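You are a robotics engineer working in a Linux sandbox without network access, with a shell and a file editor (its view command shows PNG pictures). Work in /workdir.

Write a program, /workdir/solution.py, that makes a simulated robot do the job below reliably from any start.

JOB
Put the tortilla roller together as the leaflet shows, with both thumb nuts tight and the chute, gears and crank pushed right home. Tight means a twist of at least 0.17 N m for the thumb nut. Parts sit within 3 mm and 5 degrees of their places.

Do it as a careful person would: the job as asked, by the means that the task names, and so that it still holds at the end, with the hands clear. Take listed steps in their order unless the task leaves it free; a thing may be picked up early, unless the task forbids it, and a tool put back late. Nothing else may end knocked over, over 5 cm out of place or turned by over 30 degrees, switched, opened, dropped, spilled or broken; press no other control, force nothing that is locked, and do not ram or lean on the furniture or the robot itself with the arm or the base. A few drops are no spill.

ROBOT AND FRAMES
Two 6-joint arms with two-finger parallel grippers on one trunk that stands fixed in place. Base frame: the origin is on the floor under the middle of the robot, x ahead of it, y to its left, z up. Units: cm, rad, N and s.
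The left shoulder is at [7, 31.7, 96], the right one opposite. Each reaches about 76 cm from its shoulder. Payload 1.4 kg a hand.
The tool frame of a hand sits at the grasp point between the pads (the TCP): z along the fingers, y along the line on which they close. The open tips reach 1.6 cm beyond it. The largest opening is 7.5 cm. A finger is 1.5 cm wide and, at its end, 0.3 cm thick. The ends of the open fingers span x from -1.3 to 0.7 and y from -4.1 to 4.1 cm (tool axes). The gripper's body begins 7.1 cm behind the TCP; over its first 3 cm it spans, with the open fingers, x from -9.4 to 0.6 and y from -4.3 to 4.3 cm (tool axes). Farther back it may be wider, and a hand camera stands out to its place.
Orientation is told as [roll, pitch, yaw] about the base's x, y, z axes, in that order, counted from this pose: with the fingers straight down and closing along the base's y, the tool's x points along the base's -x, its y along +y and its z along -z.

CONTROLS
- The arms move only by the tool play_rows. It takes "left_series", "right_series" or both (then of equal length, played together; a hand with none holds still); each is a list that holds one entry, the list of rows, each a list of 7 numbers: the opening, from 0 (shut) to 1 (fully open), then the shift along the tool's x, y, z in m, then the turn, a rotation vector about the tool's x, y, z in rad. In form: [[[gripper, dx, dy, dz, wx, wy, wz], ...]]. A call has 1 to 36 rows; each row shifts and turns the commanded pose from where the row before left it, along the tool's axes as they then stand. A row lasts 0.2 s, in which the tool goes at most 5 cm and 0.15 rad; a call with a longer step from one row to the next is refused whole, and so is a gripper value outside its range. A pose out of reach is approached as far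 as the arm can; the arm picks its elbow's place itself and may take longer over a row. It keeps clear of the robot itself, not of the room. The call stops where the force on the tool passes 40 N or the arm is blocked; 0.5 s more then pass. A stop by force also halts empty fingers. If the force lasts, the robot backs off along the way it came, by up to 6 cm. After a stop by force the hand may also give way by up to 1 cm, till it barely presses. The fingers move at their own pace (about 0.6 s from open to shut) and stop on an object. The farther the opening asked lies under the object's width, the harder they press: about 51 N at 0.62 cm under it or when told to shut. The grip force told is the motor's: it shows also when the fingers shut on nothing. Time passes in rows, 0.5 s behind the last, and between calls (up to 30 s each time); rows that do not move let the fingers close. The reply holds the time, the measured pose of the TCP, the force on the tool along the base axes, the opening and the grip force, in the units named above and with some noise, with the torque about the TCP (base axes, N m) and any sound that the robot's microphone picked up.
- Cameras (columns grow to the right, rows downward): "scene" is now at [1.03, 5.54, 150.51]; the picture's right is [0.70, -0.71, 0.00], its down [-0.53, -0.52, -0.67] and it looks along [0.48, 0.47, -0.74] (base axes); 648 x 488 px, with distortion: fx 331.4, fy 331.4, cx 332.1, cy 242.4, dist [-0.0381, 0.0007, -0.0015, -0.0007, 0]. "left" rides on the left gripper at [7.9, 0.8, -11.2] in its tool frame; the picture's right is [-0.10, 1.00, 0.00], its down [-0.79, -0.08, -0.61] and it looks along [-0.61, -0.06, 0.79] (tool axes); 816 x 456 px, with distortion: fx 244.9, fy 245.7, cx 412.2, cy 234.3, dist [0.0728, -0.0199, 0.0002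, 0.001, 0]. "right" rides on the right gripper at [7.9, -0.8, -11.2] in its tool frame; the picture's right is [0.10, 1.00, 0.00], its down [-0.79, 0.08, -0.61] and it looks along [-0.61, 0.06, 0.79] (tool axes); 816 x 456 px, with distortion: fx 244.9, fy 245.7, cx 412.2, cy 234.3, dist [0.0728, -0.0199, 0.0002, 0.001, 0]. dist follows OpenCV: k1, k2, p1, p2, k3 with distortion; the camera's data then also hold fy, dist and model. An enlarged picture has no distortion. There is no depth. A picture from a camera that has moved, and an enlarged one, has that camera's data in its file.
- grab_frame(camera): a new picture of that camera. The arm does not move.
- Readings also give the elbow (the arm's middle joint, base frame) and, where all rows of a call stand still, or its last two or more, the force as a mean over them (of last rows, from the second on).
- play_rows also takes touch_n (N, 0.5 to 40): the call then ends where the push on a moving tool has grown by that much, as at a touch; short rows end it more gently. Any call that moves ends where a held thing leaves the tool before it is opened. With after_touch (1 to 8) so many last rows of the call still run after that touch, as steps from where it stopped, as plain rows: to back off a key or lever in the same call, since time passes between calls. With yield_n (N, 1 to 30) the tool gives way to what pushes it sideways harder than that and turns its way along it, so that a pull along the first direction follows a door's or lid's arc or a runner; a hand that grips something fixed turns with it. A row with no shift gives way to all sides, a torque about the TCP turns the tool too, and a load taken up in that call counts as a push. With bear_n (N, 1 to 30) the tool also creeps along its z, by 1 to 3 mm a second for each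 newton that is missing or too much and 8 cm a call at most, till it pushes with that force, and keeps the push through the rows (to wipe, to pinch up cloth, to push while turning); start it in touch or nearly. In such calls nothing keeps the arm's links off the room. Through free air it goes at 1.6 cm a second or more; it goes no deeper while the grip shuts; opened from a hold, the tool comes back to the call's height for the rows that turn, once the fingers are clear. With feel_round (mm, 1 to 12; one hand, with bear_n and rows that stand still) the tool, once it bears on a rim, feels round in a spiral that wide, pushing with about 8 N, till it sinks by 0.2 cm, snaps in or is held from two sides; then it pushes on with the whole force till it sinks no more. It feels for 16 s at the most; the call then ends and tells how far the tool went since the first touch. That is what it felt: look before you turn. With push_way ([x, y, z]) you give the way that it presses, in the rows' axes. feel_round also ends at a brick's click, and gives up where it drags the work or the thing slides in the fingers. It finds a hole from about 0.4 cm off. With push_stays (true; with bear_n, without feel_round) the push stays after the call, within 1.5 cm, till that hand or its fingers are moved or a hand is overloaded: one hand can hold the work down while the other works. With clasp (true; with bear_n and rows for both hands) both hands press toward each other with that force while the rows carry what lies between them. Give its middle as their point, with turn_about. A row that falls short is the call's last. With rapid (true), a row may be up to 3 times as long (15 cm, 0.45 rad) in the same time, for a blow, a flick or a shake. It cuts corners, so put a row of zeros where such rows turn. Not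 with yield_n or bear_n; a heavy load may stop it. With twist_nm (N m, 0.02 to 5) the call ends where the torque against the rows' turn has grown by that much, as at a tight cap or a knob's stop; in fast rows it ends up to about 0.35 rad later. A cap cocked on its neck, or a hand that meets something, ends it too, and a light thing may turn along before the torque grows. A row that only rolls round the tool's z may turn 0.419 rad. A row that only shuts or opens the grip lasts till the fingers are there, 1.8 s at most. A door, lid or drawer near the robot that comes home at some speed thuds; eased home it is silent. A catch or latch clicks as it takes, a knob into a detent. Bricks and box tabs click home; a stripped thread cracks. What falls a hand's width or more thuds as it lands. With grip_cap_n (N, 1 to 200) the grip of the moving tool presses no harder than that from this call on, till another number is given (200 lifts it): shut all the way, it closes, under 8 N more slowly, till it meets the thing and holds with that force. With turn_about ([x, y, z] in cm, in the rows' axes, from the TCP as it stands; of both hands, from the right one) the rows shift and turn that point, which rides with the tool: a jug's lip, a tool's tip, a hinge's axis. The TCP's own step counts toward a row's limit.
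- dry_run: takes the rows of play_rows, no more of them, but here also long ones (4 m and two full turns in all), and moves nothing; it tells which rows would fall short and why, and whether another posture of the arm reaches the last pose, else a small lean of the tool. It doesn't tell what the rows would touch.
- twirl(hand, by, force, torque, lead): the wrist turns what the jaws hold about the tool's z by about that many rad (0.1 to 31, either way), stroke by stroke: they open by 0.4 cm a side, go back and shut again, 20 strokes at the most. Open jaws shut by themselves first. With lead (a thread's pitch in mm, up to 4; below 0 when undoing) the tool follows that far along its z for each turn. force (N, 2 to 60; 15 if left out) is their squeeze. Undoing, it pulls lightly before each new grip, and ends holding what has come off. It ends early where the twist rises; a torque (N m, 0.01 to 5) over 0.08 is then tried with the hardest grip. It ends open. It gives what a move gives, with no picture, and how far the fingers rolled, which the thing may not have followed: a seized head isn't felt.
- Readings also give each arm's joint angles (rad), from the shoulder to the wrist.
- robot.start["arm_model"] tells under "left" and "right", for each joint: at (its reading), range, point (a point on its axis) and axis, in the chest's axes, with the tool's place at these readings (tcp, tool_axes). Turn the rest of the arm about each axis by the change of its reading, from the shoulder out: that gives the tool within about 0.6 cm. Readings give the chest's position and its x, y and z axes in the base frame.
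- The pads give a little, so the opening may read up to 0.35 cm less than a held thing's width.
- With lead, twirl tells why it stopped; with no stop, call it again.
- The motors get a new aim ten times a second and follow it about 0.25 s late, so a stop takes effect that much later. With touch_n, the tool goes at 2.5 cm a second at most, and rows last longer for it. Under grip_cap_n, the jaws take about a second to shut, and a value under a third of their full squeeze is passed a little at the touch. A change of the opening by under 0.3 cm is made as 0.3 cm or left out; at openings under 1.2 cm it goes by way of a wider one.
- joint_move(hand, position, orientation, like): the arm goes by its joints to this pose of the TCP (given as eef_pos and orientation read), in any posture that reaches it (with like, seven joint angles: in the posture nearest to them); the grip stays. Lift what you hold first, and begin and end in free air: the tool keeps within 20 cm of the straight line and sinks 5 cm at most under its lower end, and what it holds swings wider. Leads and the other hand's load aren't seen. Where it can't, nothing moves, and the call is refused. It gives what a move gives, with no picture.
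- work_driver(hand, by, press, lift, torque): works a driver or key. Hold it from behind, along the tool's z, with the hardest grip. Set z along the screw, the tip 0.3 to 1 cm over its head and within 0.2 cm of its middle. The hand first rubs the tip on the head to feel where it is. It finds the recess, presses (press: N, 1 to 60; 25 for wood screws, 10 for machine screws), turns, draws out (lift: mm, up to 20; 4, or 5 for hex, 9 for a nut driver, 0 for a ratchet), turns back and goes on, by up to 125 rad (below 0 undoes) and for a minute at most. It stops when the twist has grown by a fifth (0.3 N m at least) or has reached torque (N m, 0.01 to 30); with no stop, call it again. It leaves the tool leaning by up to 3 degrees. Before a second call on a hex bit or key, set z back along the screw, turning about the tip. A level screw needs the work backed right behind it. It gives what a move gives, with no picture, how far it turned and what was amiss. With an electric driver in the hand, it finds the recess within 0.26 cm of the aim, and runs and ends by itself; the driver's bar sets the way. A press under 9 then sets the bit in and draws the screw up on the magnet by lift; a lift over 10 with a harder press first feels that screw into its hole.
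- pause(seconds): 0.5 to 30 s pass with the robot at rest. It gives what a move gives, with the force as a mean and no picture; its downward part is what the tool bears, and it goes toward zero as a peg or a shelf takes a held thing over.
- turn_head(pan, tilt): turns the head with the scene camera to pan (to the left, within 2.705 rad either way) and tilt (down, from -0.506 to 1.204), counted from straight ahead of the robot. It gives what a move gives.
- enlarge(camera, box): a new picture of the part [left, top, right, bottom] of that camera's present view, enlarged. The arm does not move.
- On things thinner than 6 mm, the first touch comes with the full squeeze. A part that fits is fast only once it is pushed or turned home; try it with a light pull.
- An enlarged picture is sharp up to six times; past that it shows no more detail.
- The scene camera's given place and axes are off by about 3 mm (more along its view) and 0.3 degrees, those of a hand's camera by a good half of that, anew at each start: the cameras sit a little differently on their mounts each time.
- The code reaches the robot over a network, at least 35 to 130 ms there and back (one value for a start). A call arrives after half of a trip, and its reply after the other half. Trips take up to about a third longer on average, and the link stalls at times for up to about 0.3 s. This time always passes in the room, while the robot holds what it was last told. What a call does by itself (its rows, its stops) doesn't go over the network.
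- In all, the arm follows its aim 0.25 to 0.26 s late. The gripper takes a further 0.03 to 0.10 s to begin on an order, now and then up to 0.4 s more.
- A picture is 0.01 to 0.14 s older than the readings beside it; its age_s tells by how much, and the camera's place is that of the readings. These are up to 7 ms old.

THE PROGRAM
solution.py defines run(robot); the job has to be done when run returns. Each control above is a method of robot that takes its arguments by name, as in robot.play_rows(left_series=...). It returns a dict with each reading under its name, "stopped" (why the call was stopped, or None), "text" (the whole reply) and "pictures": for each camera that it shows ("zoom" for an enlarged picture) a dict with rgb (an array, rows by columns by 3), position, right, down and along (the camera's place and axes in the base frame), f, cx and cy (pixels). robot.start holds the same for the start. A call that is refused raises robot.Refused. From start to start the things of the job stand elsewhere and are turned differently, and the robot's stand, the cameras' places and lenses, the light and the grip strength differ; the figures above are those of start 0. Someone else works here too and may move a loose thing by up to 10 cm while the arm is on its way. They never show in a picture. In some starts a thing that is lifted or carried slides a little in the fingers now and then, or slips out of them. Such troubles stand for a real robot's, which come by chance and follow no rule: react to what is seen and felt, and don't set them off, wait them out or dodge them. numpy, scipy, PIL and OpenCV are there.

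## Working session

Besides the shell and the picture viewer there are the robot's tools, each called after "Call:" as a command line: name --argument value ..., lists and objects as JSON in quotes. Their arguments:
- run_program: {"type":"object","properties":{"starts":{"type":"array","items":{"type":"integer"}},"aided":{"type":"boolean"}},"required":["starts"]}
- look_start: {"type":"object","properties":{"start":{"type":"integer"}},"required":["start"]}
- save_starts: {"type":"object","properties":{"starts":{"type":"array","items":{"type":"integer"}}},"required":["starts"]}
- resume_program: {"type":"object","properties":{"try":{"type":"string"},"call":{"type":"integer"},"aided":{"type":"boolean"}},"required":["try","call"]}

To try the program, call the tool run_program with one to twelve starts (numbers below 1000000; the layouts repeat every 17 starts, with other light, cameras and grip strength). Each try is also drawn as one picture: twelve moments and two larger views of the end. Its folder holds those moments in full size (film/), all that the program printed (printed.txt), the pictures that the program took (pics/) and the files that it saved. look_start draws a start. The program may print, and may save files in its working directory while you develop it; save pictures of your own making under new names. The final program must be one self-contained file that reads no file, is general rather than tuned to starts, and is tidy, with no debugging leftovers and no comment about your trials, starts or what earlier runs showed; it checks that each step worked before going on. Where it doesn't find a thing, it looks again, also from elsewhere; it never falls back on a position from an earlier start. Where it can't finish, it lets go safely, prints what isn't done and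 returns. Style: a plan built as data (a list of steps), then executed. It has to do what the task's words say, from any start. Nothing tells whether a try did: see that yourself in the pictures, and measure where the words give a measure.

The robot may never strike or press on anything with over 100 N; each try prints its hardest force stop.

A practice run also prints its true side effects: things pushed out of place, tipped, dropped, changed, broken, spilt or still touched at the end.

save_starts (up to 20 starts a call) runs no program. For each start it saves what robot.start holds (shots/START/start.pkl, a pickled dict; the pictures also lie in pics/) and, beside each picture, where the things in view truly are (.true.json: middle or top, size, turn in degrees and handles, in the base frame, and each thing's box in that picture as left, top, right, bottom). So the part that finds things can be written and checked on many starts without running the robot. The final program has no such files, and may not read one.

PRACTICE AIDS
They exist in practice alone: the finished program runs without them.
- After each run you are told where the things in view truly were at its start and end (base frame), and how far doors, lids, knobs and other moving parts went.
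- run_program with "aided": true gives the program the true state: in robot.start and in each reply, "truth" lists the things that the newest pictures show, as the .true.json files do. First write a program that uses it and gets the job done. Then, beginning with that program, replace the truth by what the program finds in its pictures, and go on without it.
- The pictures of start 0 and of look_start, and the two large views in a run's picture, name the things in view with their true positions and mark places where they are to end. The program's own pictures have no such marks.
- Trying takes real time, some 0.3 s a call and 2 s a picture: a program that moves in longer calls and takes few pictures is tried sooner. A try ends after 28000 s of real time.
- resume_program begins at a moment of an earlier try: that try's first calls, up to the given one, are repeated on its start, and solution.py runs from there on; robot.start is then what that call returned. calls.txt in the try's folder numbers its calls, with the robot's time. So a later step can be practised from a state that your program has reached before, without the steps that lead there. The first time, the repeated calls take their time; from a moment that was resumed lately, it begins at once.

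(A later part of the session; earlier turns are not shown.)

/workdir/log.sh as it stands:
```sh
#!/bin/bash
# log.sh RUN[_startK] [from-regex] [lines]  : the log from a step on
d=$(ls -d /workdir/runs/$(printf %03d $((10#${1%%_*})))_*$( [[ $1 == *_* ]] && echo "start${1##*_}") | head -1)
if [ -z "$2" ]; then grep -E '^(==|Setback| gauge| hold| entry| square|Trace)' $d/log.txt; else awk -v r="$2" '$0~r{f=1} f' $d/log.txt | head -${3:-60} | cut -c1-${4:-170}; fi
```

```bash
cd /workdir; sed -n 1,399p src/i_hands.py; cat src/z_main.py
```

```text
# ---------------------------------------------------------------- handling parts

FRAME_BOX = corners((-9, -8, 3), (9, 8, 14))
FIT_FLOOR = np.diag(np.array([0.012] * 3 + [0.0006] * 3) ** 2)
SIGHTING_STARTS = [(None, 0), (6, 0), *((20, start) for start in np.random.default_rng(0).normal(size=(6, 6)) * 0.8)]
# Where to offer a part, time after time: along the line in which its place is least sure, across that, and how twisted.
OFFERS = [(0, 0, 0), (0.16, 0, 0), (-0.16, 0, 0), (0.08, 0.14, 0.08), (0.08, -0.14, -0.08), (0.3, 0, 0), (0, 0, -0.08), (0, 0, 0.08),
          (-0.08, 0.14, 0), (-0.08, -0.14, 0), (0.24, 0.14, 0), (0.24, -0.14, 0), (-0.3, 0, 0)]


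def travel(room, arm, end, pace=3.5):
    """Takes the arm round everything to these joint angles, with the part that it holds."""
    carry = room.carry if room.carry and room.carry.arm is arm else None
    load = carry and moved(carry.held, carry.part.kind.skin)
    way = route(arm, arm.angles, end, max(arm.opening, arm.asked), room.obstacles(arm, [carry and carry.part]), load)
    if way is None:
        raise Trouble(f'the {arm.name} arm finds no free way')
    stopped = arm.follow(way, pace)
    if stopped:
        raise Trouble(f'the {arm.name} arm was stopped: {stopped}')


def park(room, but=None):
    for arm in room.arms:
        if arm is not but and norm(arm.angles - arm.home) > 0.1:
            travel(room, arm, arm.home)


def go_to(room, arm, tool):
    park(room, arm)
    travel(room, arm, angles_for(arm.side, tool))


def fit_frame(room, view, doubt, pivot):
    fits = []
    for reach, start in SIGHTING_STARTS:
        fits.append(Fit(FRAME, room.frame, [view], doubt, reach, pivot, 1200, start))
        fit = max(fits, key=lambda fit: fit.match + fit.weakest - 0.008 * fit.state @ fit.state)
        if len(fits) > 1 and (fit.weakest > 0.5 or fit.count < 120):
            break
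    return fit


def sight(room, arm, points=None, without=(), more=()):
    """Looks at the frame, and so learns where the hand truly is. Returns the view, or None if the frame isn't made out."""
    view, pivot = arm.look(moved(room.frame, FRAME_BOX) if points is None else points), moved(room.frame, (0, 0, 8))
    view.blocked_by += room.sights(without) + list(more)
    fit = fit_frame(room, view, 1.5 * arm.doubt(pivot), pivot)
    if fit.match < 0.5 or fit.count < 120 or (fit.weakest < 0.42 and norm(fit.state) > 2.5):
        return None
    arm.learn(room.frame @ inverse(fit.pose) @ arm.pose, fit.spread + FIT_FLOOR, pivot)
    view.pose, view.blocked_by = arm.pose @ arm.mount, [(hand_shape(arm.opening), arm.pose)]
    return view


def close_up(room, arm, points, without):
    view = arm.look(points)
    view.blocked_by += room.sights([room.board, *without]) + [(FRAME, room.frame)]
    return view


def tools_at(point, azimuths, leans, rolls, contact):
    """Tool poses that put the contact (tool axes) on the point, leaning from straight down toward each azimuth."""
    turns = np.array([(azimuth, -lean, roll) for azimuth in azimuths for lean in leans for roll in rolls])
    tools = np.tile(np.eye(4), (len(turns), 1, 1))
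    tools[:, :3, :3] = Rotation.from_euler('ZYZ', turns).as_matrix() @ DOWNWARD
    tools[:, :3, 3] = point - tools[:, :3, :3] @ contact
    return tools


def effort(arm, angles):
    return np.linalg.norm((angles - arm.angles) * JOINT_LEVERS, axis=1) / 60 + 0.1 / arm.slack(angles)


def balance_colours(room, camera):
    """Frees the head's or a hand's pictures of their colour cast, by the look of the table."""
    spots, camera.gains = moved(room.frame, TABLE_SPOTS[TABLE_SPOTS[:, 1] < 10]), 1
    camera.gains = camera.look(spots).gains_for(spots, TABLE_COLOUR)


def calibrate(room, arm):
    """Shows the frame to the hand's camera in a few unlike postures; tells whether it was made out in enough of them."""
    arm.check_mount()
    tried, seen = [], 0
    for _ in range(8):
        options = viewpoints(room, arm, moved(room.frame, (0, 0, 7)), (28, 34) if seen else (32, 40), 4 if seen else 6)[0]
        if not len(options) or seen == 4:
            break
        price = effort(arm, options)
        for angles in tried:
            price += 4 * np.exp(-np.linalg.norm((options - angles) * [2, 2, 2, 1.5, 1.5, 0.8], axis=1))
        travel(room, arm, options[np.argmin(price)])
        if not seen:
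            balance_colours(room, arm)
        tried.append(arm.angles)
        seen += sight(room, arm) is not None
    return seen >= 3


def calibrate_arms(room):
    for arm in room.arms:
        park(room, arm)
        if arm not in room.hands and calibrate(room, arm):
            room.hands.append(arm)
    if not room.hands:
        raise Trouble('neither hand makes out the frame')


def look_from(room, target, price_of, distances=(18, 22), arms=None):
    """Takes a hand's camera to where it sees the target freely, from a direction with a low price. Returns the arm."""
    obstacles, offers = room.obstacles(None), []
    for arm in arms or room.hands:
        angles, eyes = viewpoints(room, arm, target, distances, 2.5)
        if len(angles):
            ways = (eyes - target) / np.linalg.norm(eyes - target, axis=1, keepdims=True)
            gaps = obstacles.distance(target + ways[:, None] * np.arange(3, 16.0)[:, None], 1.0).min(1)
            prices = effort(arm, angles) + price_of(ways) + 5 * (1 - np.maximum(gaps, 0))
            offers.append((prices.min(), arm, angles[prices.argmin()]))
    if not offers:
        raise Trouble('no hand can look there')
    _, arm, angles = min(offers, key=lambda offer: offer[0])
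    park(room, arm)
    arm.asked = WIDEST
    travel(room, arm, angles)
    return arm


def best_of(fits):
    return max(fits, key=lambda fit: fit.match)


def phases(kind):
    """The turns from which to fit a part with teeth or ridges."""
    pitch = {GEAR: TOOTH, NUT: RIDGE}.get(kind)
    return [turn(kind.axle, share * pitch) for share in (0, -1 / 3, 1 / 3)] if pitch else [np.eye(4)]


def fit_lying(kind, pose, view, shifts, yaw, most=700, tilt=0.005):
    """Fits a part that lies on something. A gear is fitted by its patch of colour first, then by its teeth."""
    def doubt(shifts, yaw):
        free = leeway(shifts, (tilt, tilt, yaw))
        return free if kind.axle is None else np.column_stack([free, np.append(np.zeros(3), pose[:3, :3] @ kind.axle * 0.05)])

    if kind is GEAR and shifts[0] > 0.2:
        patches = view.stencil('gold', 0.7 * view.focal[0] / moved(inverse(view.pose), pose[:3, 3])[2])
        pose = Fit(GEAR_BLANK, pose, [patches], leeway(shifts, (tilt, tilt, yaw)), most=280).pose
        shifts, yaw = np.minimum(shifts, 0.15), min(yaw, 0.05)
    return best_of(Fit(kind.shape, pose @ phase, [view], doubt(shifts, yaw), most=most) for phase in phases(kind))


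def end_match(kind, pose, view):
    """How well the two tips of a roller show where they would be with it lying this way round."""
    lengthwise, scores = unit(np.subtract(*view.project(moved(pose, (X, -X))))), []
    for spin in np.arange(12) * np.pi / 24:
        outline = Outline(kind.shape, pose @ turn(X, spin), view, 2500)
        x = outline.points[:, 0]
        tips = ((x < kind.shape.low[0] + 0.15) | (x > kind.shape.high[0] - 0.15)) & (np.abs(outline.across @ lengthwise) > 0.6)
        scores.append(outline.support()[tips].sum() / (tips.sum() + 3) if tips.any() else 0)
    return np.mean(np.sort(scores)[-4:])


def right_way_round(kind, pose, view, trust=1.0):
    """The roller's pose, turned end for end if its tips speak against it; the more it is trusted, the plainer they must."""
    other = turn(Z, np.pi, pose[:3, 3]) @ pose
    return other if end_match(kind, other, view) > (1 + 2 * trust) * end_match(kind, pose, view) + 0.15 * trust else pose


def refit(room, arm, part, shifts=(0.5, 0.5, 0.35), yaw=0.06):
    """Looks at a lying part from the hand and corrects its pose. Returns the view."""
    kind, view = part.kind, close_up(room, arm, part.corners(1.0 + shifts[0]), [part])
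    fit = fit_lying(kind, part.pose, view, shifts, yaw)
    if fit.match < 0.65 or fit.weakest < 0.45:
        around = (fit_lying(kind, shift(*M[:3, 0]) @ part.pose, view, (0.5, 0.5, 0.2), 0.08) for M in spins(Z, 6))
        wider = best_of([fit_lying(kind, part.pose, view, (1.2, 1.2, 0.3), 0.15), *around])
        fit = wider if wider.match > fit.match + 0.05 else fit
    if fit.match < (0.7 if shifts[0] > 0.2 else 0.5) and kind in room.toppled and not part.perched:
        spot = shift(*part.centre[:2], room.ground(part.centre))
        other = best_of(fit_lying(kind, spot @ pose, view, (0.8, 0.8, 0.15), 0.1, 280) for pose in lying(kind, kind.rests))
        fit = other if other.match > max(0.6, fit.match + 0.07) else fit
    if fit.match < 0.6:
        leaning = best_of(fit_lying(kind, turn(M[:3, 0], 0.17, part.centre) @ part.pose, view, (0.6, 0.6, 0.3), 0.08, tilt=0.06) for M in spins(Z, 8))
        fit = leaning if leaning.match > max(0.55, fit.match + 0.12) else fit
    if fit.match < 0.5 or fit.weakest < 0.3 or fit.count < 60:
        part.perched, part.lost = False, True
        room.toppled.add(kind)
        room.missed_at[kind].append(part.centre)
        raise Trouble(f'the {kind.name} is not where it was')
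    part.pose = fit.pose
    return view


class Carry:
    """A part in a hand; `held` is its pose in the tool's axes."""

    def __init__(self, room, part, hold):
        self.room, self.part, self.arm, self.width = room, part, hold.arm, hold.width
        self.held, self.match = inverse(hold.grip), 0.7

    @property
    def pose(self):
        return self.arm.pose @ self.held

    def tool_for(self, pose):
        return pose @ inverse(self.held)

    def gripping(self):
        return max(self.width - 0.6, 0.1) < self.arm.opening < self.width + 0.5

    def block(self, view):
        view.blocked_by = view.blocked_by[:1] + self.room.sights([self.part, self.room.board]) + [(FRAME, self.room.frame)]
        return view

    def made_out(self):
        """Looks closely at how the part lies in the hand, and tells whether it is found there, or else is out of sight."""
        self.part.pose = self.pose
        view = self.block(self.arm.look(self.part.corners(1.0)))
        kind, tool, best = self.part.kind, self.arm.pose, None
        pinched, swings = moved(tool, (0, 0, 1)), [(3, k * 0.15) for k in range(-7, 8) if k and kind is CRANK]
        for scale, swing in ((1, 0), (3, 0), (8, 0), *swings):
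            doubt = leeway(np.array([0.15, 0.04, 0.15]) * scale, np.array([0.015, 0.04, 0.015]) * scale, tool)
            fit = Fit(kind.shape, turn(self.pose[:3, 0], swing, pinched) @ self.pose, [view], doubt, pivot=pinched)
            if best is None or fit.match + fit.weakest > best.match + best.weakest + 0.08:
                best = fit
            if best.match > self.match - 0.07 and best.weakest > 0.45:
                break
            if best.count < 40:
                return True
        if best.match < 0.45 or best.weakest < 0.25:
            return False
        self.held, self.part.pose, self.match = inverse(tool) @ best.pose, best.pose, best.match
        return True

    def inspect(self):
        if not (self.gripping() and self.made_out()):
            raise Trouble(f'the {self.part.kind.name} has slipped')

    def has_slid(self, view):
        """Whether a wider view shows the part elsewhere in the hand than it was."""
        tool = self.arm.pose
        doubt = np.hstack([leeway((0.1, 0.1, 0.01), 0, view.pose)[:, :3], leeway(0, (0.01, 0.03, 0.01), tool)[:, 3:]])
        fit = Fit(self.part.kind.shape, self.pose, [self.block(view)], doubt)
        change = doubt @ fit.state
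        return fit.match < self.match - 0.1 or norm(change[:3]) > 0.06 or norm(change[3:]) * self.part.kind.size > 0.15

    def bring(self, pose):
        travel(self.room, self.arm, angles_for(self.arm.side, self.tool_for(pose)), 2.5)

    def watch(self):
        """Looks at the part with the scene camera, and so learns where the hand is."""
        view = self.room.scene(self.part.corners(1.0), [self.part])
        view.blocked_by.append((FRAME, self.room.frame))
        pivot = self.part.centre
        fit = Fit(self.part.kind.shape, self.pose, [view], 2 * self.arm.doubt(pivot), pivot=pivot)
        if fit.match < 0.55 or fit.count < 120:
            return False
        self.arm.learn(self.tool_for(fit.pose), fit.spread + 9 * FIT_FLOOR, pivot)
        return True

    def measure(self):
        """Finds the part's pose from what the cameras see of it and of the frame."""
        self.part.pose = self.pose
        points = np.vstack([self.part.corners(0.5), moved(self.room.frame, FRAME_BOX)])
        view = sight(self.room, self.arm, points, [self.part], [(self.part.kind.shape, self.pose)])
        if view is None or not self.gripping() or self.has_slid(view):
            self.inspect()
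        known = (self.part.kind.size > 12 and self.watch()) or view is not None
        self.part.pose = self.pose
        return known

    def align(self, pose, within):
        """Brings the part exactly to a pose that it is near, unless it has turned far in the hand. Tells whether it did."""
        for _ in range(3):
            known = self.measure()
            miss = gap(self.pose, pose)
            if norm(miss[3:]) > 0.2:
                return False
            if known and norm(miss[:3]) < within and norm(miss[3:]) * max(self.part.kind.size, 6) < 3 * within:
                break
            self.arm.glide(self.tool_for(pose))
        return True

    def offer(self, near, inside, unsure=None):
        """Offers the part to its opening, each time a little elsewhere, till it has gone in. Tells whether it has."""
        way = unit((inside - near)[:3, 3])
        sideways = unit(np.cross(way, (self.arm.pose @ self.arm.mount - self.pose)[:3, 3] if unsure is None else unsure))
        across = np.array([np.cross(sideways, way), sideways])
        for *offset, twist in OFFERS:
            aside = nudge(np.append(offset @ across, way * twist * (self.part.kind in (GEAR, CRANK))), near[:3, 3])
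            self.arm.play([self.tool_for(shift(*-way * back) @ aside @ near) for back in (0.5, 0.5, 0.25, 0.05)])
            self.measure()
            self.arm.play([self.tool_for(aside @ between(near, inside, share)) for share in (0, 0.05, 0.15, 0.3, 0.5, 0.75, 1)])
            self.measure()
            miss = gap(inside, self.pose)
            if miss[:3] @ way > -0.33 and norm(across @ miss[:3]) < 0.5 and norm(across @ miss[3:]) < 0.12:
                return True
            self.arm.glide(shift(*-way * (0.4 + norm((inside - near)[:3, 3]))) @ self.arm.pose)
        return False

    def lead(self, pose, touch=10):
        """Takes the part slowly to the pose, unless it meets something."""
        self.arm.glide(self.tool_for(pose), 0.4, touch_n=touch)

    def short_of(self, pose, way):
        return float((pose[:3, 3] - self.pose[:3, 3]) @ way)

    def draw_back(self, poses):
        """Takes the part out the way it came. Tells whether it comes."""
        return not any(self.arm.glide(self.tool_for(pose), 0.6, touch_n=28) for pose in poses[1::-1])

    def let_go(self):
        """Opens the hand and draws it back. Tells whether it comes free."""
        start, self.part.pose, self.room.carry = self.arm.pose, self.pose, None
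        self.arm.grip(self.width + self.part.kind.release)
        stopped = self.arm.glide(self.arm.pose @ shift(z=-3), 0.6)
        return not stopped or norm(gap(start, self.arm.pose)[:3]) > 1

    def take_again(self):
        self.arm.grip(0)
        self.room.carry = self

    def abandon(self):
        """Lets go without knowing how the part comes to rest."""
        self.let_go()
        self.part.lost = True
        self.room.toppled.add(self.part.kind)


def hover(room, planner):
    """Takes a hand over the lying part and makes sure of its place. Returns the hold to take."""
    part = planner.part
    for tries in range(4):
        hold, believed = part.pose is not None and planner.hold(room.hands), part.pose
        if not hold:
            break
        arm, tool = hold.arm, believed @ hold.same @ hold.grip @ shift(*HOVER * hold.side)
        wide = min(hold.width + 3, WIDEST)
        arm.asked = wide if clearance(arm, angles_for(arm.side, tool), wide, room.obstacles(None)) > 0.7 else hold.width + REACH_IN
        go_to(room, arm, tool)
        if norm(part.centre - room.frame[:3, 3]) < 22:
            sight(room, arm)
        view = refit(room, arm, part)
        if not tries and room.ground(part.centre) > TABLE and norm(gap(believed, part.pose)[:2]) > 1.6:
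            survey(room)
            continue
        if part.kind in ROLLERS:
            part.pose = right_way_round(part.kind, part.pose, view)
        hold = planner.hold([arm], arm.pose)
        if hold is not None and norm(gap(tool, part.pose @ hold.same @ hold.grip @ shift(*HOVER * hold.side)) * [1, 1, 1, 5, 5, 5]) < 2.5:
            return hold
    raise Trouble(f'no hand can take the {part.kind.name}')


def pinch(room, part, hold):
    """Goes down from where the hand hovers, and shuts it on the part."""
    arm, grip = hold.arm, hold.same @ hold.grip
    arm.asked = hold.width + REACH_IN
    arm.glide(part.pose @ grip @ shift(*2 * hold.side))
    refit(room, arm, part, (0.15, 0.15, 0.15), 0.02)
    tool = part.pose @ grip
    room.poor_holds.append(tool)
    touched = arm.play([tool @ shift(*far * hold.side) for far in (1.8, 1.6, 1.2, 0.7, 0.25, 0)], touch_n=20)
    if arm.home_in(tool, 0.12, 1) or touched and norm(gap(arm.pose, tool)[:3]) > 0.3:
        arm.glide(tool @ shift(*HOVER * hold.side))
        raise Trouble(f'the hand met something on its way to the {part.kind.name}')
    arm.grip(0)
    room.carry = Carry(room, part, hold)


def lift(carry):
    """Lifts the part a little, and puts it back if it doesn't lie in the hand as it should."""
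    arm, part, start = carry.arm, carry.part, carry.arm.pose
    arm.glide(shift(z=3.5 if part.perched else 1.5) @ start, 0.5)
    if not (carry.gripping() and carry.made_out()):
        arm.glide(start, 0.5, touch_n=15)
        carry.abandon()
        raise Trouble(f'the {part.kind.name} is not held well')
    part.perched = False
    carry.room.missed_at[part.kind].clear()
    carry.room.poor_holds.pop()


def drag(carry, poses):
    """Draws the part through these poses and leaves it there."""
    tools = [carry.tool_for(pose) for pose in poses]
    carry.arm.play([step for a, b in zip([carry.arm.pose, *tools], tools) for step in carry.arm.line(a, b, 0.7)])
    carry.abandon()


def put_down(carry, entry):
    """Sets the part on the table. Tells whether it is sure to lie as planned."""
    pose, planned = entry.poses[-1], carry.tool_for(entry.poses[-1])
    carry.bring(entry.poses[0])
    sure = carry.made_out() and np.allclose(entry.rest, pose) and norm(gap(planned, carry.tool_for(pose))[3:]) < 0.12
    carry.arm.glide(carry.tool_for(pose) if sure else planned, 0.4, touch_n=12)
    carry.let_go() if sure else carry.abandon()
    carry.part.pose = entry.rest
    return sure


# ---------------------------------------------------------------- the plan
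# A slot gives a part's place in the machine's axes, the way out of it, how far out the part may sit once it is
# let go, the ways in, how to seat the part, the roller whose square end it goes on, and how far aside it may sit.

Slot = collections.namedtuple('Slot', 'name kind place out loose entries seat shaft aside', defaults=[None, np.inf])
Step = collections.namedtuple('Step', 'title action slot', defaults=[None])

BASE = Slot('base', CHUTE, (0, -1.1, BASE_TOP), -Y, 6.6, chute_entries, seat_chute)
REAR = Slot('rear', PLAIN, (0, AXLE_Y, AXLE_HEIGHT), Z, 0.4, roller_entries, seat_roller)
FRONT = Slot('front', FORMING, (0, -AXLE_Y, AXLE_HEIGHT), Z, 0.4, roller_entries, seat_roller)
LEFT_WALL = Slot('left wall', BAR, (-STUD_X, 0, 10.2), Z, 0.4, bar_entries, seat_firmly)
RIGHT_WALL = Slot('right wall', BAR, (STUD_X, 0, 10.2), Z, 0.4, bar_entries, seat_firmly)
LEFT_STUD = Slot('left stud', NUT, (-STUD_X, 0, 12.2), Z, 1.1, nut_entries, seat_nut)
RIGHT_STUD = Slot('right stud', NUT, (STUD_X, 0, 12.2), Z, 1.1, nut_entries, seat_nut)
REAR_SQUARE = Slot('rear square', GEAR, (-9.45, AXLE_Y, AXLE_HEIGHT), -X, 1.7, gear_entries, seat_firmly, REAR)
FRONT_SQUARE = Slot('front square', GEAR, (-9.45, -AXLE_Y, AXLE_HEIGHT), -X, 1.7, gear_entries, seat_firmly, FRONT)
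RIGHT_SQUARE = Slot('right square', CRANK, (8.62, -AXLE_Y, AXLE_HEIGHT), X, 1.9, crank_entries, seat_firmly, FRONT)
RODS = Slot('rods', HOPPER, (0, 0, 9.2), Z, 0.3, hopper_entries, seat_firmly, aside=0.21)

PLAN = [
    Step('find the frame', locate_frame),
    Step('find the parts', survey),
    Step('learn where the hands truly are', calibrate_arms),
    Step('find what the head could not see', search_from_hands),
    Step('clear the way for the chute', clear_the_way),
    Step('set the chute on the base', put_in, BASE),
    Step('push the chute home', push_home, BASE),
    Step('lay the plain roller in the rear slots', put_in, REAR),
    Step('lay the forming roller in the front slots', put_in, FRONT),
    Step('put a bearing bar on the left wall', put_in, LEFT_WALL),
    Step('put a bearing bar on the right wall', put_in, RIGHT_WALL),
    Step('start a thumb nut on the left stud', put_in, LEFT_STUD),
    Step('tighten the left thumb nut', tighten, LEFT_STUD),
    Step('start a thumb nut on the right stud', put_in, RIGHT_STUD),
    Step('tighten the right thumb nut', tighten, RIGHT_STUD),
    Step('put a gear on the plain roller', put_in, REAR_SQUARE),
    Step('push the rear gear home', push_home, REAR_SQUARE),
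    Step('put a gear on the forming roller', put_in, FRONT_SQUARE),
    Step('push the front gear home', push_home, FRONT_SQUARE),
    Step('put the crank on the forming roller', put_in, RIGHT_SQUARE),
    Step('push the crank home', push_home, RIGHT_SQUARE),
    Step('see that the rear gear is still home', keep_home, REAR_SQUARE),
    Step('see that the front gear is still home', keep_home, FRONT_SQUARE),
    Step('see that the crank is still home', keep_home, RIGHT_SQUARE),
    Step('set the hopper on the rods', put_in, RODS),
]
MOST_SETBACKS = 4


def free_the_hands(room):
    """Sets down whatever is still held, at a free place or else right under the hand, and parks the arms."""
    carry = room.carry
    if carry and carry.arm.opening > 0.1:
        with contextlib.suppress(Trouble):
            put_down(carry, Planner(room, carry.part).entry(carry, rest_first=True))
    if room.carry and carry.arm.opening > 0.1:
        carry.lead(shift(z=TABLE - moved(carry.pose, carry.part.kind.skin)[:, 2].min()) @ carry.pose)
    if room.carry:
        carry.abandon()
    park(room)


def is_done(room, step):
    return step.title in room.done and (step.slot is None or room.part_in(step.slot) is not None)


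def attempt(room, step, after_setback):
    if after_setback and room.hands:
        free_the_hands(room)
        survey(room)
    if step.slot is None:
        step.action(room)
    else:
        room.done -= {other.title for other in PLAN[PLAN.index(step):] if other.slot is step.slot}
        step.action(room, step.slot)
    room.done.add(step.title)


def work(room, refused):
    setbacks, failed = collections.Counter(), False
    while step := next((step for step in PLAN if not is_done(room, step)), None):
        try:
            attempt(room, step, failed)
            failed = False
        except (Trouble, refused, ValueError) as trouble:
            print(f'Setback at "{step.title}": {trouble}.')
            setbacks[step.title] += 1
            failed = True
            if setbacks[step.title] > MOST_SETBACKS:
                return


def run(robot):
    room = Room(Link(robot))
    work(room, robot.Refused)
    try:
        free_the_hands(room)
    except (Trouble, robot.Refused) as trouble:
        print(f'The hands are not clear: {trouble}.')
    undone = [step.title for step in PLAN if not is_done(room, step)]
    print('Not done: ' + '; '.join(undone) + '.' if undone else 'The tortilla roller is put together.')
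```

```bash
cd /workdir; ls runs | tail -8; ls runs/063_start86 | head -20; ls runs/063_start86/film; cat dev/off.py; cat dev/opt.json; ./log.sh 063_86 '==|Setback|hold' 200 150 | tail -30
```

```text
063_start89
063_start90
063_start91
063_start92
064_start81
065_start81
066_start81
067_start86
calls.txt
end.png
film
film.png
fits
log.txt
map13.jpg
map220.jpg
map226.jpg
map251.jpg
map638.jpg
map649.jpg
map660.jpg
pics
printed.txt
snap_0.0.pkl
snap_1015.8.pkl
snap_1034.5.pkl
snap_1058.8.pkl
snap_1079.0.pkl
00_0s.png
01_54s.png
02_93s.png
03_144s.png
04_208s.png
05_291s.png
06_403s.png
07_572s.png
08_789s.png
09_925s.png
10_1107s.png
11_1172s.png
from full import *
def snapload(run,k,t):
    f=min(glob.glob(f'/workdir/runs/{run:03d}_start{k}/snap_*.pkl'),key=lambda f:abs(float(f.split('_')[-1][:-4])-t))
    room=pickle.load(open(f,'rb')); ROOM[0]=room; patch(room); return room
def closest(room,arm,angles,opening,without=(),n=4,load=None):
    c,r=arm.balls(angles,opening); out=[]
    if load is not None: c=moved(links(arm.side,angles)[-1],load); r=np.zeros(len(c))
    groups={'robot':ROBOT_SOLIDS,'worktop':placed(WORKTOP,room.frame),'frame':placed(FRAME_SOLIDS,room.frame),**{f'{p.kind.name}{i}':p.solids for i,p in enumerate(room.parts) if p.pose is not None and p not in without},**{o.name:o.solids() for o in room.arms if o is not arm}}
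    for g,s in groups.items():
        d=Obstacles(s).distance(c,9.)-r; k=d.argmin(); out.append((round(d[k],2),g,k,(HAND[k,:4].round(1).tolist() if k<len(HAND) and load is None else ''),moved(inverse(room.frame),c[k]).round(1).tolist()))
    for o in sorted(out)[:n]: print('   ',o)
def pic_of(run,k,call):
    """the zoom picture that this call took"""
    import json
    d=f'/workdir/runs/{run:03d}_start{k}/'; T=pickle.load(open(d+'times.pkl','rb'))
    n=sum('zoom' in t[3] for t in T[:call]); f=sorted(glob.glob(d+'pics/*_zoom.json'))[n-1]
    p=json.load(open(f)); p['rgb']=cv2.imread(f[:-4]+'png')[:,:,::-1]; return p
def stand_at(room,arm,p):
    """sets the readings to those of the picture, roughly (the given mount is taken from the start)"""
    cam=camera_pose(p); side=arm.side
    if not hasattr(arm,'given'): raise SystemExit('need arm.given')
    M=cam@inverse(arm.given); old=arm.angles
    room.link.readings[arm.name+'_eef_pos']=M[:3,3]; room.link.readings[arm.name+'_orientation']=Rotation.from_matrix(M[:3,:3]*[-1,1,-1]).as_euler('xyz')
    arm.forget(np.abs(arm.angles-old)*1.2)
def given(room,run,k):
    import json
    for a in room.arms:
        s=json.load(open(f'/workdir/runs/{run:03d}_start{k}/pics/000_{a.name}.json')) if os.path.exists(f'/workdir/runs/{run:03d}_start{k}/pics/000_{a.name}.json') else None
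        a.given=rigid(np.array([[-.1*a.side,1,0],[-.79,-.08*a.side,-.61],[-.61,-.06*a.side,.79]]).T,a.eye); u,_,v=np.linalg.svd(a.given[:3,:3]); a.given[:3,:3]=u@v
        a.given[:3,:3]=a.mount[:3,:3]
def map_of(room,run,k,first):
    tiles=[View(p,room.head.correction@camera_pose(p),gains=room.head.gains) for p in (pic_of(run,k,c) for c in range(first,first+6))]
    v=table_map(room,tiles); v.balls=room.arm_balls(); return v
{"setbacks":3,"verb":1,"cap":2600}
   call109 left {'touch_n': 15} p=[48.76, 7.52, 77.8] f=[-1.5, 0.8, 3.5] tq=[0.02, 0.06, -0.03] o=0.0 g=42.8 stopped in row 18 (left hand): the force 
   call110 left {} p=[47.22, 8.39, 80.54] f=[1.6, -0.6, -0.6] tq=[-0.02, 0.01, 0.0] o=0.0 g=42.8  
   call111 left {} p=[18.6, 38.26, 102.24] f=[0.0, 1.0, -2.3] tq=[0.04, -0.08, -0.04] o=0.0 g=43.2  
   fit#73 frame m=0.82 w=0.76 n=739 d=[-0.04 -0.02  0.05] [-0.1  0.1  0. ] 0.1s
   fit#74 chute m=0.79 w=0.63 n=366 d=[-0.02 -0.19  0.02] [0.1 0.2 0.1] 0.1s
   fit#75 chute m=0.79 w=0.63 n=366 d=[-0.02 -0.19  0.02] [0.1 0.2 0.1] 0.0s
   fit#76 chute m=0.79 w=0.63 n=369 d=[ 0.42 -0.19  0.03] [0.1 0.2 0.1] 0.0s
   fit#77 chute m=0.65 w=0.58 n=289 d=[-0.66 -0.29  0.02] [-0.6 -2.5 -0.5] 0.0s
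   fit#78 chute m=0.66 w=0.57 n=290 d=[-0.22 -0.29  0.02] [-0.7 -2.4 -0.5] 0.0s
   fit#79 chute m=0.66 w=0.58 n=290 d=[ 0.22 -0.29  0.03] [-0.7 -2.5 -0.5] 0.0s
   fit#80 chute m=0.63 w=0.58 n=295 d=[-0.03 -0.26 -0.25] [-0.5  1.3 -0. ] 0.0s
   fit#81 chute m=0.62 w=0.59 n=297 d=[ 0.41 -0.26 -0.23] [-0.5  1.3 -0. ] 0.0s
   fit#82 chute m=0.62 w=0.58 n=299 d=[ 0.85 -0.26 -0.23] [-0.5  1.4 -0.1] 0.0s
   fit#83 chute m=0.54 w=0.36 n=296 d=[ 1.24 -0.28 -0.18] [-0.7  0.7 -0.2] 0.0s
   fit#84 chute m=0.40 w=0.02 n=294 d=[ 1.03 -0.33 -0.2 ] [-1.3  0.1 -0.4] 0.0s
   fit#85 chute m=0.44 w=0.30 n=271 d=[-0.7  -0.44  0.05] [ 0.6 -0.3  0.1] 0.0s
   fit#86 chute m=0.42 w=0.30 n=271 d=[-0.27 -0.44  0.06] [ 0.5 -0.2  0. ] 0.0s
   fit#87 chute m=0.46 w=0.30 n=271 d=[ 0.15 -0.43  0.08] [ 0.6 -0.3  0.1] 0.0s
   fit#88 chute m=0.45 w=0.31 n=270 d=[ 0.6  -0.44  0.09] [ 0.5 -0.2  0. ] 0.0s
   fit#89 chute m=0.37 w=0.33 n=279 d=[ 0.   -0.27 -0.03] [-0.8  0.2 -0.4] 0.0s
   fit#90 chute m=0.43 w=0.32 n=275 d=[ 0.41 -0.5   0.01] [ 0.  -0.1  0. ] 0.0s
   fit#91 chute m=0.38 w=0.31 n=282 d=[ 0.89 -0.26 -0.03] [-0.8  0.4 -0.6] 0.0s
 gauge base 0.02
== lay the plain roller in the rear slots (call 112, t=194, real 326)
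 hold plain roller left cost=5.0 w=4.0 p=[-27.7   9.7   3.8] z=[-0.03  0.28 -0.96] y=[-0.05  0.96  0.28]
   call113 left {} p=[63.54, 35.32, 81.73] f=[-6.2, 1.0, 0.9] tq=[-0.03, 0.03, -0.01] o=6.95 g=0.0  
   call114 left {} p=[63.55, 35.31, 81.75] f=[-3.0, -0.3, -0.4] tq=[-0.01, 0.0, 0.04] o=6.95 g=0.0  
   fit#92 plain m=0.77 w=0.62 n=474 d=[-0.22  0.21 -0.38] [-0.4  3.  -1.1] 0.1s
   ends 0.00
   ends 0.51
```

```bash
cd /workdir; cat src/f_room.py; sed -n 1,135p src/e_arm.py
```

```text
# ---------------------------------------------------------------- the room, and ways through it

class Trouble(Exception):
    """Something went otherwise than planned."""


class Part:
    """A thing and where it is taken to be. It may sit in a slot, be perched on the machine, or have got lost from that place."""

    def __init__(self, kind, pose=None):
        self.kind, self.pose, self.slot, self.perched, self.lost = kind, pose, None, False, False

    @property
    def solids(self):
        return placed(self.kind.solids, self.pose)

    @property
    def centre(self):
        return moved(self.pose, self.kind.middle)

    def corners(self, border=0.0):
        return moved(self.pose, corners(self.kind.shape.low - border, self.kind.shape.high + border))


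ROBOT_SOLIDS = [box((-20, -41, 0), (16, 41, 89)), rod(8, 89, 160, (-1, 0))]
WORKTOP = [box((-60, -26, -5), (60, 60, -0.3)), box((-80, -80, -74), (-46.4, 60, 120)), box((54, -60, -74), (90, 60, 18))]
BACKDROP = [box((-32, 0, 0), (32, 20, 32), shift(0, 14, 0) @ turn(X, -20 * DEG))]


class Room:
    """Where the frame, the parts and the arms are; `hands` are the arms that are ready for work. It also recalls
    which kinds may have toppled, where each was sought in vain, how often each was wanted and not to be seen,
    the tool poses at which a hold has failed, and the spots of the table that the head could not see."""

    def __init__(self, link):
        self.link, self.head, self.arms = link, Head(link), [Arm(link, name) for name in SIDES]
        self.frame, self.board, self.leaflet = None, Part(BOARD), Part(LEAFLET)
        self.parts = [self.leaflet, self.board, *map(Part, (CHUTE, HOPPER, PLAIN, FORMING, CRANK, BAR, BAR, GEAR, GEAR, NUT, NUT))]
        self.hands, self.carry, self.done = [], None, set()
        self.toppled, self.missed_at, self.wanted = set(), collections.defaultdict(list), collections.Counter()
        self.poor_holds, self.unseen = [], np.zeros((0, 3))

    def part_in(self, slot):
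        return next((part for part in self.parts if part.slot == slot.name), None)

    def ground(self, point):
        on_board = self.board.pose is not None and (np.abs(moved(inverse(self.board.pose), point))[:2] < BOARD.shape.high[:2]).all()
        return TABLE + BOARD_TOP * on_board

    def obstacles(self, arm, without=(), more=()):
        solids = ROBOT_SOLIDS + list(more)
        if self.frame is not None:
            solids = solids + placed(WORKTOP + FRAME_SOLIDS + BACKDROP * (self.leaflet.pose is None), self.frame)
        solids = solids + [solid for part in self.parts if part.pose is not None and part not in without for solid in part.solids]
        return Obstacles(solids + [solid for other in self.arms if arm not in (None, other) for solid in other.solids()])

    def sights(self, without=()):
        return [(part.kind.shape, part.pose) for part in self.parts if part.pose is not None and part not in without]

    def arm_balls(self):
        balls = [arm.silhouette(arm.angles, arm.opening) for arm in self.arms]
        return np.vstack([centres for centres, _ in balls]), np.concatenate([radii for _, radii in balls]) + 0.25

    def scene(self, points, without=(), least=0.17):
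        """A scene picture of these points that knows what stands in the way."""
        view = self.head.look(points, least)
        view.blocked_by, view.balls = self.sights(without), self.arm_balls()
        return view


def clearance(arm, angles, opening, obstacles, load=None, far=2.0, margin=0.0):
    """The least gap between the obstacles and the arm with its load (points in the tool's axes), for a stack of angles.
    All but the fingers count as thicker by the margin."""
    centres, radii = arm.balls(angles, opening)
    radii = radii + margin * (radii >= 1.4)
    least = np.minimum(*((obstacles.distance(centres[..., some, :], far + radii[some].max()) - radii[some]).min(-1)
                         for some in (radii < 1.4, radii >= 1.4)))
    if load is not None:
        tools = links(arm.side, angles)[-1]
        points = load @ np.swapaxes(tools[..., :3, :3], -1, -2) + tools[..., None, :3, 3]
        least = np.minimum(least, obstacles.distance(points, far).min(-1))
    return least


def raised(arm, angles, up, back):
    """Joint angles with the hand higher and nearer, and leaning forward as far as the wrist needs it."""
    outward = np.array([np.cos(angles[0]), np.sin(angles[0]), 0])
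    pose = shift(*(up * Z - back * outward)) @ links(arm.side, angles)[-1]
    options = angles_for(arm.side, np.array([turn(np.cross(outward, Z), lean, pose[:3, 3]) @ pose for lean in np.arange(12) * 0.08]))
    return list(options[arm.slack(options) > 0.04][:1])


def shortest(nodes, free):
    """The shortest way from the first of these joint angles to the second by free straight ways between them, or None."""
    lengths = np.linalg.norm((np.array(nodes)[:, None] - np.array(nodes)) * JOINT_LEVERS, axis=2) + 3
    proven = np.zeros(lengths.shape, bool)
    while (before := dijkstra(lengths, indices=1, return_predecessors=True)[1])[0] >= 0:
        way = [0]
        while way[-1] != 1:
            way.append(before[way[-1]])
        for a, b in zip(way, way[1:]):
            if not proven[a, b] and not free(nodes[a], nodes[b]):
                lengths[a, b] = lengths[b, a] = np.inf
                break
            proven[a, b] = proven[b, a] = True
        else:
            return [nodes[k] for k in way]
    return None


def roam(arm, start, end, free):
    """Grows a tree of free ways from either end till the two meet. Returns the joint angles on the way between."""
    trees, chance = ([[start]], [[end]]), np.random.default_rng(0)
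    for k in range(1500):
        own, other = trees[k % 2], trees[1 - k % 2]
        way = own[int(len(own) * chance.random() ** 0.5)]
        step = way[-1] + chance.normal(size=6) * chance.choice([1.5, 4, 9]) / JOINT_LEVERS
        if arm.slack(step) > 0.04 and free(way[-1], step):
            own.append(way + [step])
            for rest in (min(other, key=lambda rest: norm((rest[-1] - step) * JOINT_LEVERS)), other[-1]):
                if free(step, rest[-1]):
                    return own[-1][1:] + rest[1:]
    return []


def route(arm, start, end, opening, obstacles, load=None, gap_wanted=1.8):
    """A short list of joint angles from start to end with free straight ways between them, or None."""
    ends = np.array([start, end])
    room_at_ends = np.minimum(clearance(arm, ends, opening, obstacles, load), gap_wanted)
    centres_at_ends = arm.balls(ends, opening)[0]

    def free(a, b):
        angles = np.linspace(a, b, int(norm((b - a) * JOINT_LEVERS) / 1.2) + 3)
        away = np.linalg.norm(arm.balls(angles, opening)[0][:, None, 0] - centres_at_ends[:, 0], axis=2)
        needed = np.minimum((room_at_ends - 0.1 - 0.3 * np.abs(room_at_ends) + 0.15 * away).min(1), gap_wanted)
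        return (clearance(arm, angles, opening, obstacles, load) >= needed).all()

    nodes = list(angles_for(arm.side, links(arm.side, ends)[-1] @ shift(z=-6)))
    for angles in (start, end, (start + end) / 2):
        for up, back in ((2, 0), (5, 0), (9, 0), (14, 0), (20, 4), (2, 5), (8, 7), (14, 12), (24, 15)):
            nodes += raised(arm, angles, up, back)
    nodes = [start, end] + [angles for angles in nodes if arm.slack(angles) > 0.04 and free(angles, angles)]
    return shortest(nodes, free) or shortest(nodes + roam(arm, start, end, free), free)


# ---------------------------------------------------------------- the arms

SIDES = {'left': 1, 'right': -1}
WIDEST, STRETCHED = 7.5, 0.8
UPPER_ARM, FOREARM, FOREARM_BEND, WRIST_LINK = 26.405, 25.22, 0.2397, 7.4
WRIST_TO_TCP = np.array([4.44, 0, 16.62])
JOINT_AXES = (2, 1, 1, 1, 0, 2)
JOINT_STEPS = ((2, 0, 0), (0, 0, UPPER_ARM), (-FOREARM * np.sin(FOREARM_BEND), 0, FOREARM * np.cos(FOREARM_BEND)),
               (0, 0, WRIST_LINK), (0, 0, 0), WRIST_TO_TCP)
LOWEST = np.array([-2.5, -1.536, FOREARM_BEND + 0.2, -1.536, -1.536, -2.059])
HIGHEST = np.array([2.5, 2.059, 3.054, 1.536, 1.536, 2.059])
JOINT_LEVERS = np.array([45, 45, 35, 22, 17, 12])
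LINK_BALLS = ([(2, (0, 0, 0), 5.5), (3, (0, 0, 0), 5.2), (4, (0, 0, 0), 4.0), (4, (-5.5, 0, 0), 4.6)]
              + [(2, np.multiply(JOINT_STEPS[2], share), 4.8) for share in (0.25, 0.5, 0.75)])
LINK_RADII = np.array([ball[2] for ball in LINK_BALLS])


def links(side, angles):
    """The poses of the six links and of the tool, for a stack of joint angles."""
    angles = np.asarray(angles, float)
    M, poses = shift(6, 30 * side, 96), []
    for k, axis in enumerate(JOINT_AXES):
        a, b = (axis + 1) % 3, (axis + 2) % 3
        joint = np.tile(np.eye(4), angles.shape[:-1] + (1, 1))
        joint[..., a, a] = joint[..., b, b] = np.cos(angles[..., k])
        joint[..., b, a], joint[..., a, b] = np.sin(angles[..., k]), -np.sin(angles[..., k])
        poses.append(M @ joint)
        M = poses[-1] @ shift(*JOINT_STEPS[k])
    return poses + [M]


def angles_for(side, poses):
    """The joint angles for a stack of tool poses; out of reach, the elbow comes out straight."""
    R = poses[..., :3, :3]
    wrist = poses[..., :3, 3] - R @ WRIST_TO_TCP - [6, 30 * side, 96]
    swing = np.arctan2(wrist[..., 1], wrist[..., 0])
    cos, sin = np.cos(swing)[..., None], np.sin(swing)[..., None]
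    outward, across = cos * R[..., 0, :] + sin * R[..., 1, :], cos * R[..., 1, :] - sin * R[..., 0, :]
    pitch = np.arctan2(outward[..., 2], R[..., 2, 2]) % (2 * np.pi)
    reach = np.hypot(wrist[..., 0], wrist[..., 1]) - 2 - WRIST_LINK * np.sin(pitch)
    height = wrist[..., 2] - WRIST_LINK * np.cos(pitch)
    fold = np.arccos(np.clip((reach ** 2 + height ** 2 - UPPER_ARM ** 2 - FOREARM ** 2) / (2 * UPPER_ARM * FOREARM), -1, 1))
    shoulder = np.arctan2(reach, height) - np.arctan2(FOREARM * np.sin(fold), UPPER_ARM + FOREARM * np.cos(fold))
    return np.stack([swing, shoulder, fold + FOREARM_BEND, pitch - shoulder - fold - FOREARM_BEND,
                     np.arcsin(np.clip(-across[..., 2], -1, 1)), np.arctan2(across[..., 0], across[..., 1])], -1)


def eased(count):
    """Shares of a way, from its first step to its end, that start and stop gently."""
    pace = np.minimum(np.minimum(np.arange(1, count + 1), np.arange(count, 0, -1)), 3)
    return np.cumsum(pace) / pace.sum()


def zoom_box(view, points, least):
    pixels = view.project(points)
    low, high = np.clip(pixels.min(0), 0, view.size), np.clip(pixels.max(0), 0, view.size)
    half = view.size / 2 * np.clip(((high - low) / view.size).max(), least, 1)
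    middle = np.clip((low + high) / 2, half, view.size - half)
    return [int(round(v)) for v in (*(middle - half), *(middle + half))]


class Link:
    """The robot's controls, and its newest readings."""

    def __init__(self, robot):
        self.robot, self.readings = robot, dict(robot.start)

    def call(self, control, **arguments):
        reply = getattr(self.robot, control)(**arguments)
        self.readings.update(reply)
        return reply


class Arm:
    """One arm, steered by where its hand truly is. The errors of its readings are learnt from its camera's views
    of the frame: those of its stand, of its joints' zeros, their sag, and their play, which moving renews."""

    STAND, ZEROS, SAG, PLAY, WOBBLE = slice(0, 6), slice(6, 12), slice(12, 14), slice(14, 20), slice(20, 26)
    SIZES = np.array([0.3, 0.3, 0.2, 0.003, 0.003, 0.005, 0.015, 0.035, 0.035, 0.035, 0.035, 0.05, 0.008, 0.008]
                     + [0.0015, 0.003, 0.003, 0.004, 0.006, 0.008] + [0.03] * 3 + [0.001] * 3)
    BACKLASH = 0.0021
    TRAIL = np.array([0.0008, 0.0015, 0.0015, 0.003, 0.003, 0.0026])

    def __init__(self, link, name):
        self.link, self.name, self.side = link, name, SIDES[name]
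        self.errors, self.spread = np.zeros(len(self.SIZES)), np.diag(self.SIZES ** 2)
        self.lens = View(link.robot.start['pictures'][name])
        self.mount = inverse(self.reading) @ self.lens.pose
        self.at_rest, self.gains = False, 1
        self.asked, self.lag, self.ways = self.opening, 0.0, np.zeros(6)
        self.home = self.angles

    def told(self, what):
        return self.link.readings[f'{self.name}_{what}']

    @property
    def reading(self):
        return rigid(Rotation.from_euler('xyz', self.told('orientation')).as_matrix() * [-1, 1, -1], self.told('eef_pos'))

    @property
    def opening(self):
        return self.told('opening')

    @property
    def force(self):
        return np.array(self.told('wrist_force'), float)

    @property
    def pose(self):
        return self.true_pose(self.reading, self.errors)

    @property
    def angles(self):
        return angles_for(self.side, self.pose)

    def true_pose(self, reading, errors):
        angles = angles_for(self.side, reading)
        upper, lower = np.sin(angles[1]), np.sin(angles[1] + angles[2] - FOREARM_BEND)
        angles = angles + errors[self.ZEROS] + errors[self.PLAY]
        angles[:3] += [self.lag, *errors[self.SAG] * [upper + lower - 1.5, lower - 1]]
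        return nudge(errors[self.STAND], (50, 0, TABLE)) @ links(self.side, angles)[-1] @ nudge(errors[self.WOBBLE])

    def reading_for(self, pose):
        reading = pose
        for _ in range(4):
            reading = reading @ inverse(self.true_pose(reading, self.errors)) @ pose
        return reading

    def slack(self, angles):
        """How far the joints stay from their limits."""
        read = angles - self.errors[self.ZEROS]
        return np.minimum(read - LOWEST, HIGHEST - read).min(-1)
```

View /workdir/runs/063_start86/film/11_1172s.png

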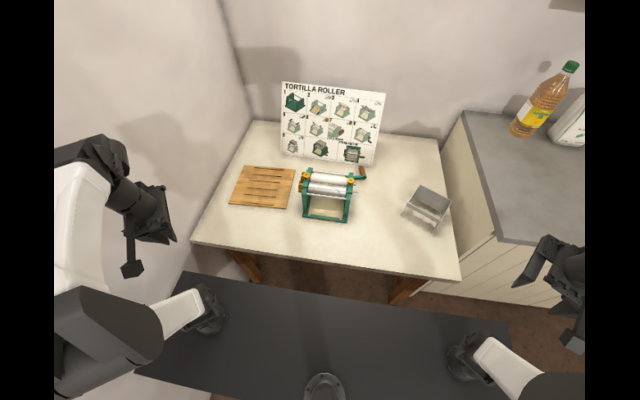

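```bash
cd /workdir; grep -n -E "^==|Setback|^ hold|slip|abandon" runs/063_start86/log.txt | tail -24 | cut -c1-170; grep -v "fit#" runs/063_start86/log.txt | awk '/put the crank/{f=1} f' | head -50 | cut -c1-170
```

```text
684: hold nut left cost=3.2 w=2.3 p=[ 15.8 -13.8   1.9] z=[ 0.56  0.3  -0.77] y=[-0.47  0.88  0.  ]
746:== tighten the right thumb nut (call 444, t=732, real 1108)
841:== put a gear on the plain roller (call 516, t=889, real 1309)
870: hold gear left cost=2.6 w=4.0 p=[-18.1 -17.6   2.8] z=[ 0.11 -0.29 -0.95] y=[-0.78  0.57 -0.26]
876: hold gear left cost=2.8 w=4.0 p=[-18.2 -17.9   3. ] z=[ 0.1  -0.3  -0.95] y=[-0.77  0.58 -0.27]
937:== push the rear gear home (call 555, t=945, real 1380)
959:== put a gear on the forming roller (call 565, t=964, real 1403)
988: hold gear left cost=2.2 w=4.0 p=[-34.3  -7.5   3.8] z=[-0.15  0.21 -0.97] y=[-0.54  0.8   0.26]
994: hold gear left cost=2.3 w=4.0 p=[-34.3  -7.6   3.7] z=[-0.14  0.21 -0.97] y=[-0.55  0.8   0.25]
1053:== push the front gear home (call 602, t=1016, real 1469)
1075:== put the crank on the forming roller (call 612, t=1034, real 1492)
1099: hold crank right cost=4.7 w=2.1 p=[ 32.8 -19.2   1.9] z=[-0.5   0.02 -0.87] y=[-0.04 -1.   -0.01]
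1104: hold crank right cost=4.7 w=2.1 p=[ 33.  -19.3   2. ] z=[-0.5   0.01 -0.87] y=[-0.04 -1.    0.  ]
1116:Setback at "put the crank on the forming roller": the right arm was stopped: stopped in row 13 (right hand): the held thing left the tool; the commanded pose is now 
1117:== put the crank on the forming roller AFTER SETBACK (call 629, t=1059, real 1522)
1145: hold NONE
1146:Setback at "put the crank on the forming roller": no hand can take the crank.
1147:== put the crank on the forming roller AFTER SETBACK (call 642, t=1079, real 1578)
1172: hold NONE
1173:Setback at "put the crank on the forming roller": no hand can take the crank.
1174:== put the crank on the forming roller AFTER SETBACK (call 653, t=1114, real 1624)
1199: hold NONE
1200:Setback at "put the crank on the forming roller": no hand can take the crank.
1201:== end (call 664, t=1146, real 1671)
== put the crank on the forming roller (call 612, t=1034, real 1492)
   call613 right {} p=[47.76, -5.84, 90.59] f=[0.0, -0.4, 0.6] tq=[-0.06, 0.07, -0.08] o=7.5 g=0.0  
   call614 right {} p=[47.76, -5.84, 90.59] f=[-1.1, -0.2, -0.2] tq=[-0.01, 0.03, 0.0] o=7.5 g=0.0  
 square -35.1
 hold crank right cost=4.7 w=2.1 p=[ 32.8 -19.2   1.9] z=[-0.5   0.02 -0.87] y=[-0.04 -1.   -0.01]
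   call617 right {} p=[35.27, -26.63, 79.08] f=[0.2, 0.8, 0.8] tq=[-0.02, 0.0, 0.0] o=5.21 g=0.1  
   call618 right {} p=[35.12, -26.61, 79.03] f=[0.9, 0.2, -1.6] tq=[-0.04, 0.01, 0.01] o=5.21 g=0.1  
   call619 right {} p=[35.11, -26.61, 79.03] f=[0.8, 0.4, -0.8] tq=[-0.01, -0.04, -0.01] o=5.21 g=0.1  
 hold crank right cost=4.7 w=2.1 p=[ 33.  -19.3   2. ] z=[-0.5   0.01 -0.87] y=[-0.04 -1.    0.  ]
   call621 right {} p=[35.33, -25.6, 77.51] f=[0.4, -0.4, 1.4] tq=[0.0, 0.04, 0.03] o=3.4 g=0.0  
   call622 right {} p=[35.32, -25.6, 77.49] f=[0.5, -0.5, 0.8] tq=[0.01, -0.01, 0.01] o=3.4 g=0.1  
   call624 right {'touch_n': 20} p=[35.21, -24.61, 75.79] f=[-0.7, -0.8, 1.6] tq=[0.01, -0.02, -0.04] o=3.4 g=0.2  
   call625 right {} p=[35.22, -24.58, 75.76] f=[-0.6, -0.1, 1.1] tq=[-0.03, 0.02, 0.03] o=2.04 g=57.9  
  grip 2.04
   call626 right {} p=[35.07, -24.64, 77.24] f=[0.7, -0.1, -1.0] tq=[0.01, 0.01, -0.02] o=2.04 g=57.1  
   call627 right {} p=[35.07, -24.64, 77.24] f=[0.6, -0.1, -1.0] tq=[-0.02, 0.03, -0.01] o=2.04 g=57.8  
 entry final=True cost=1.8 p=[11.4 -2.7  9.9] z=[-0.5   0.71 -0.5 ] y=[-0.   -0.57 -0.82]
   call629 right {} p=[51.5, -7.49, 84.15] f=[-0.1, -1.3, 2.8] tq=[-0.06, 0.12, 0.03] o=0.0 g=44.9 stopped in row 13 (right hand): the held thing left the tool; the comm 
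Setback at "put the crank on the forming roller": the right arm was stopped: stopped in row 13 (right hand): the held thing left the tool; the commanded pose is now the m
== put the crank on the forming roller AFTER SETBACK (call 629, t=1059, real 1522)
  let go [12.82 -2.24  9.48] [144.6  -0.4   0.7]
   call630 right {} p=[51.5, -7.46, 84.17] f=[-0.3, -1.2, 0.5] tq=[-0.01, -0.02, 0.01] o=2.79 g=0.0  
   call631 right {} p=[49.4, -9.18, 85.63] f=[1.9, 0.9, -2.4] tq=[0.01, 0.0, -0.06] o=2.79 g=0.0  
   call632 right {} p=[18.0, -39.48, 102.17] f=[0.1, 0.3, -1.5] tq=[0.0, -0.01, 0.0] o=2.79 g=0.0  
   call639 right {} p=[47.93, -5.9, 90.35] f=[-1.7, -1.9, -0.3] tq=[-0.01, 0.04, 0.0] o=7.5 g=0.1  
   call640 right {} p=[47.93, -5.9, 90.36] f=[-1.6, -1.5, 0.3] tq=[0.0, -0.01, 0.03] o=7.5 g=0.1  
 square -35.1
 hold NONE
Setback at "put the crank on the forming roller": no hand can take the crank.
== put the crank on the forming roller AFTER SETBACK (call 642, t=1079, real 1578)
   call643 right {} p=[18.16, -39.5, 101.71] f=[0.0, -0.1, -1.2] tq=[-0.01, -0.04, 0.03] o=7.5 g=0.1  
   call650 right {} p=[47.88, -5.86, 90.48] f=[-2.2, -1.3, 0.4] tq=[-0.01, 0.03, -0.02] o=7.5 g=0.2  
   call651 right {} p=[47.92, -5.82, 90.49] f=[-2.1, -0.1, -0.8] tq=[-0.03, 0.01, -0.03] o=7.5 g=0.1  
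 square -35.2
 hold NONE
Setback at "put the crank on the forming roller": no hand can take the crank.
== put the crank on the forming roller AFTER SETBACK (call 653, t=1114, real 1624)
   call654 right {} p=[18.21, -39.57, 101.77] f=[0.9, 0.7, 0.8] tq=[-0.02, 0.04, -0.02] o=7.5 g=0.0  
   call661 right {} p=[47.79, -5.67, 90.66] f=[-1.2, -0.7, 1.8] tq=[-0.02, 0.0, 0.01] o=7.5 g=0.1  
   call662 right {} p=[47.78, -5.67, 90.67] f=[-0.2, -0.6, 1.0] tq=[0.0, 0.01, -0.01] o=7.5 g=0.0  
 square -35.1
 hold NONE
Setback at "put the crank on the forming roller": no hand can take the crank.
== end (call 664, t=1146, real 1671)
   call665 right {} p=[18.28, -39.48, 101.8] f=[0.5, 0.2, -0.7] tq=[-0.04, -0.04, 0.02] o=7.5 g=0.1  
{'turn_head': 1, 'n_turn_head': 1, 'grab_frame': 3, 'n_grab_frame': 2, 'play_rows': 1103, 'n_play_rows': 438, 'enlarge': 268, 'n_enlarge': 226} cpu 203
```

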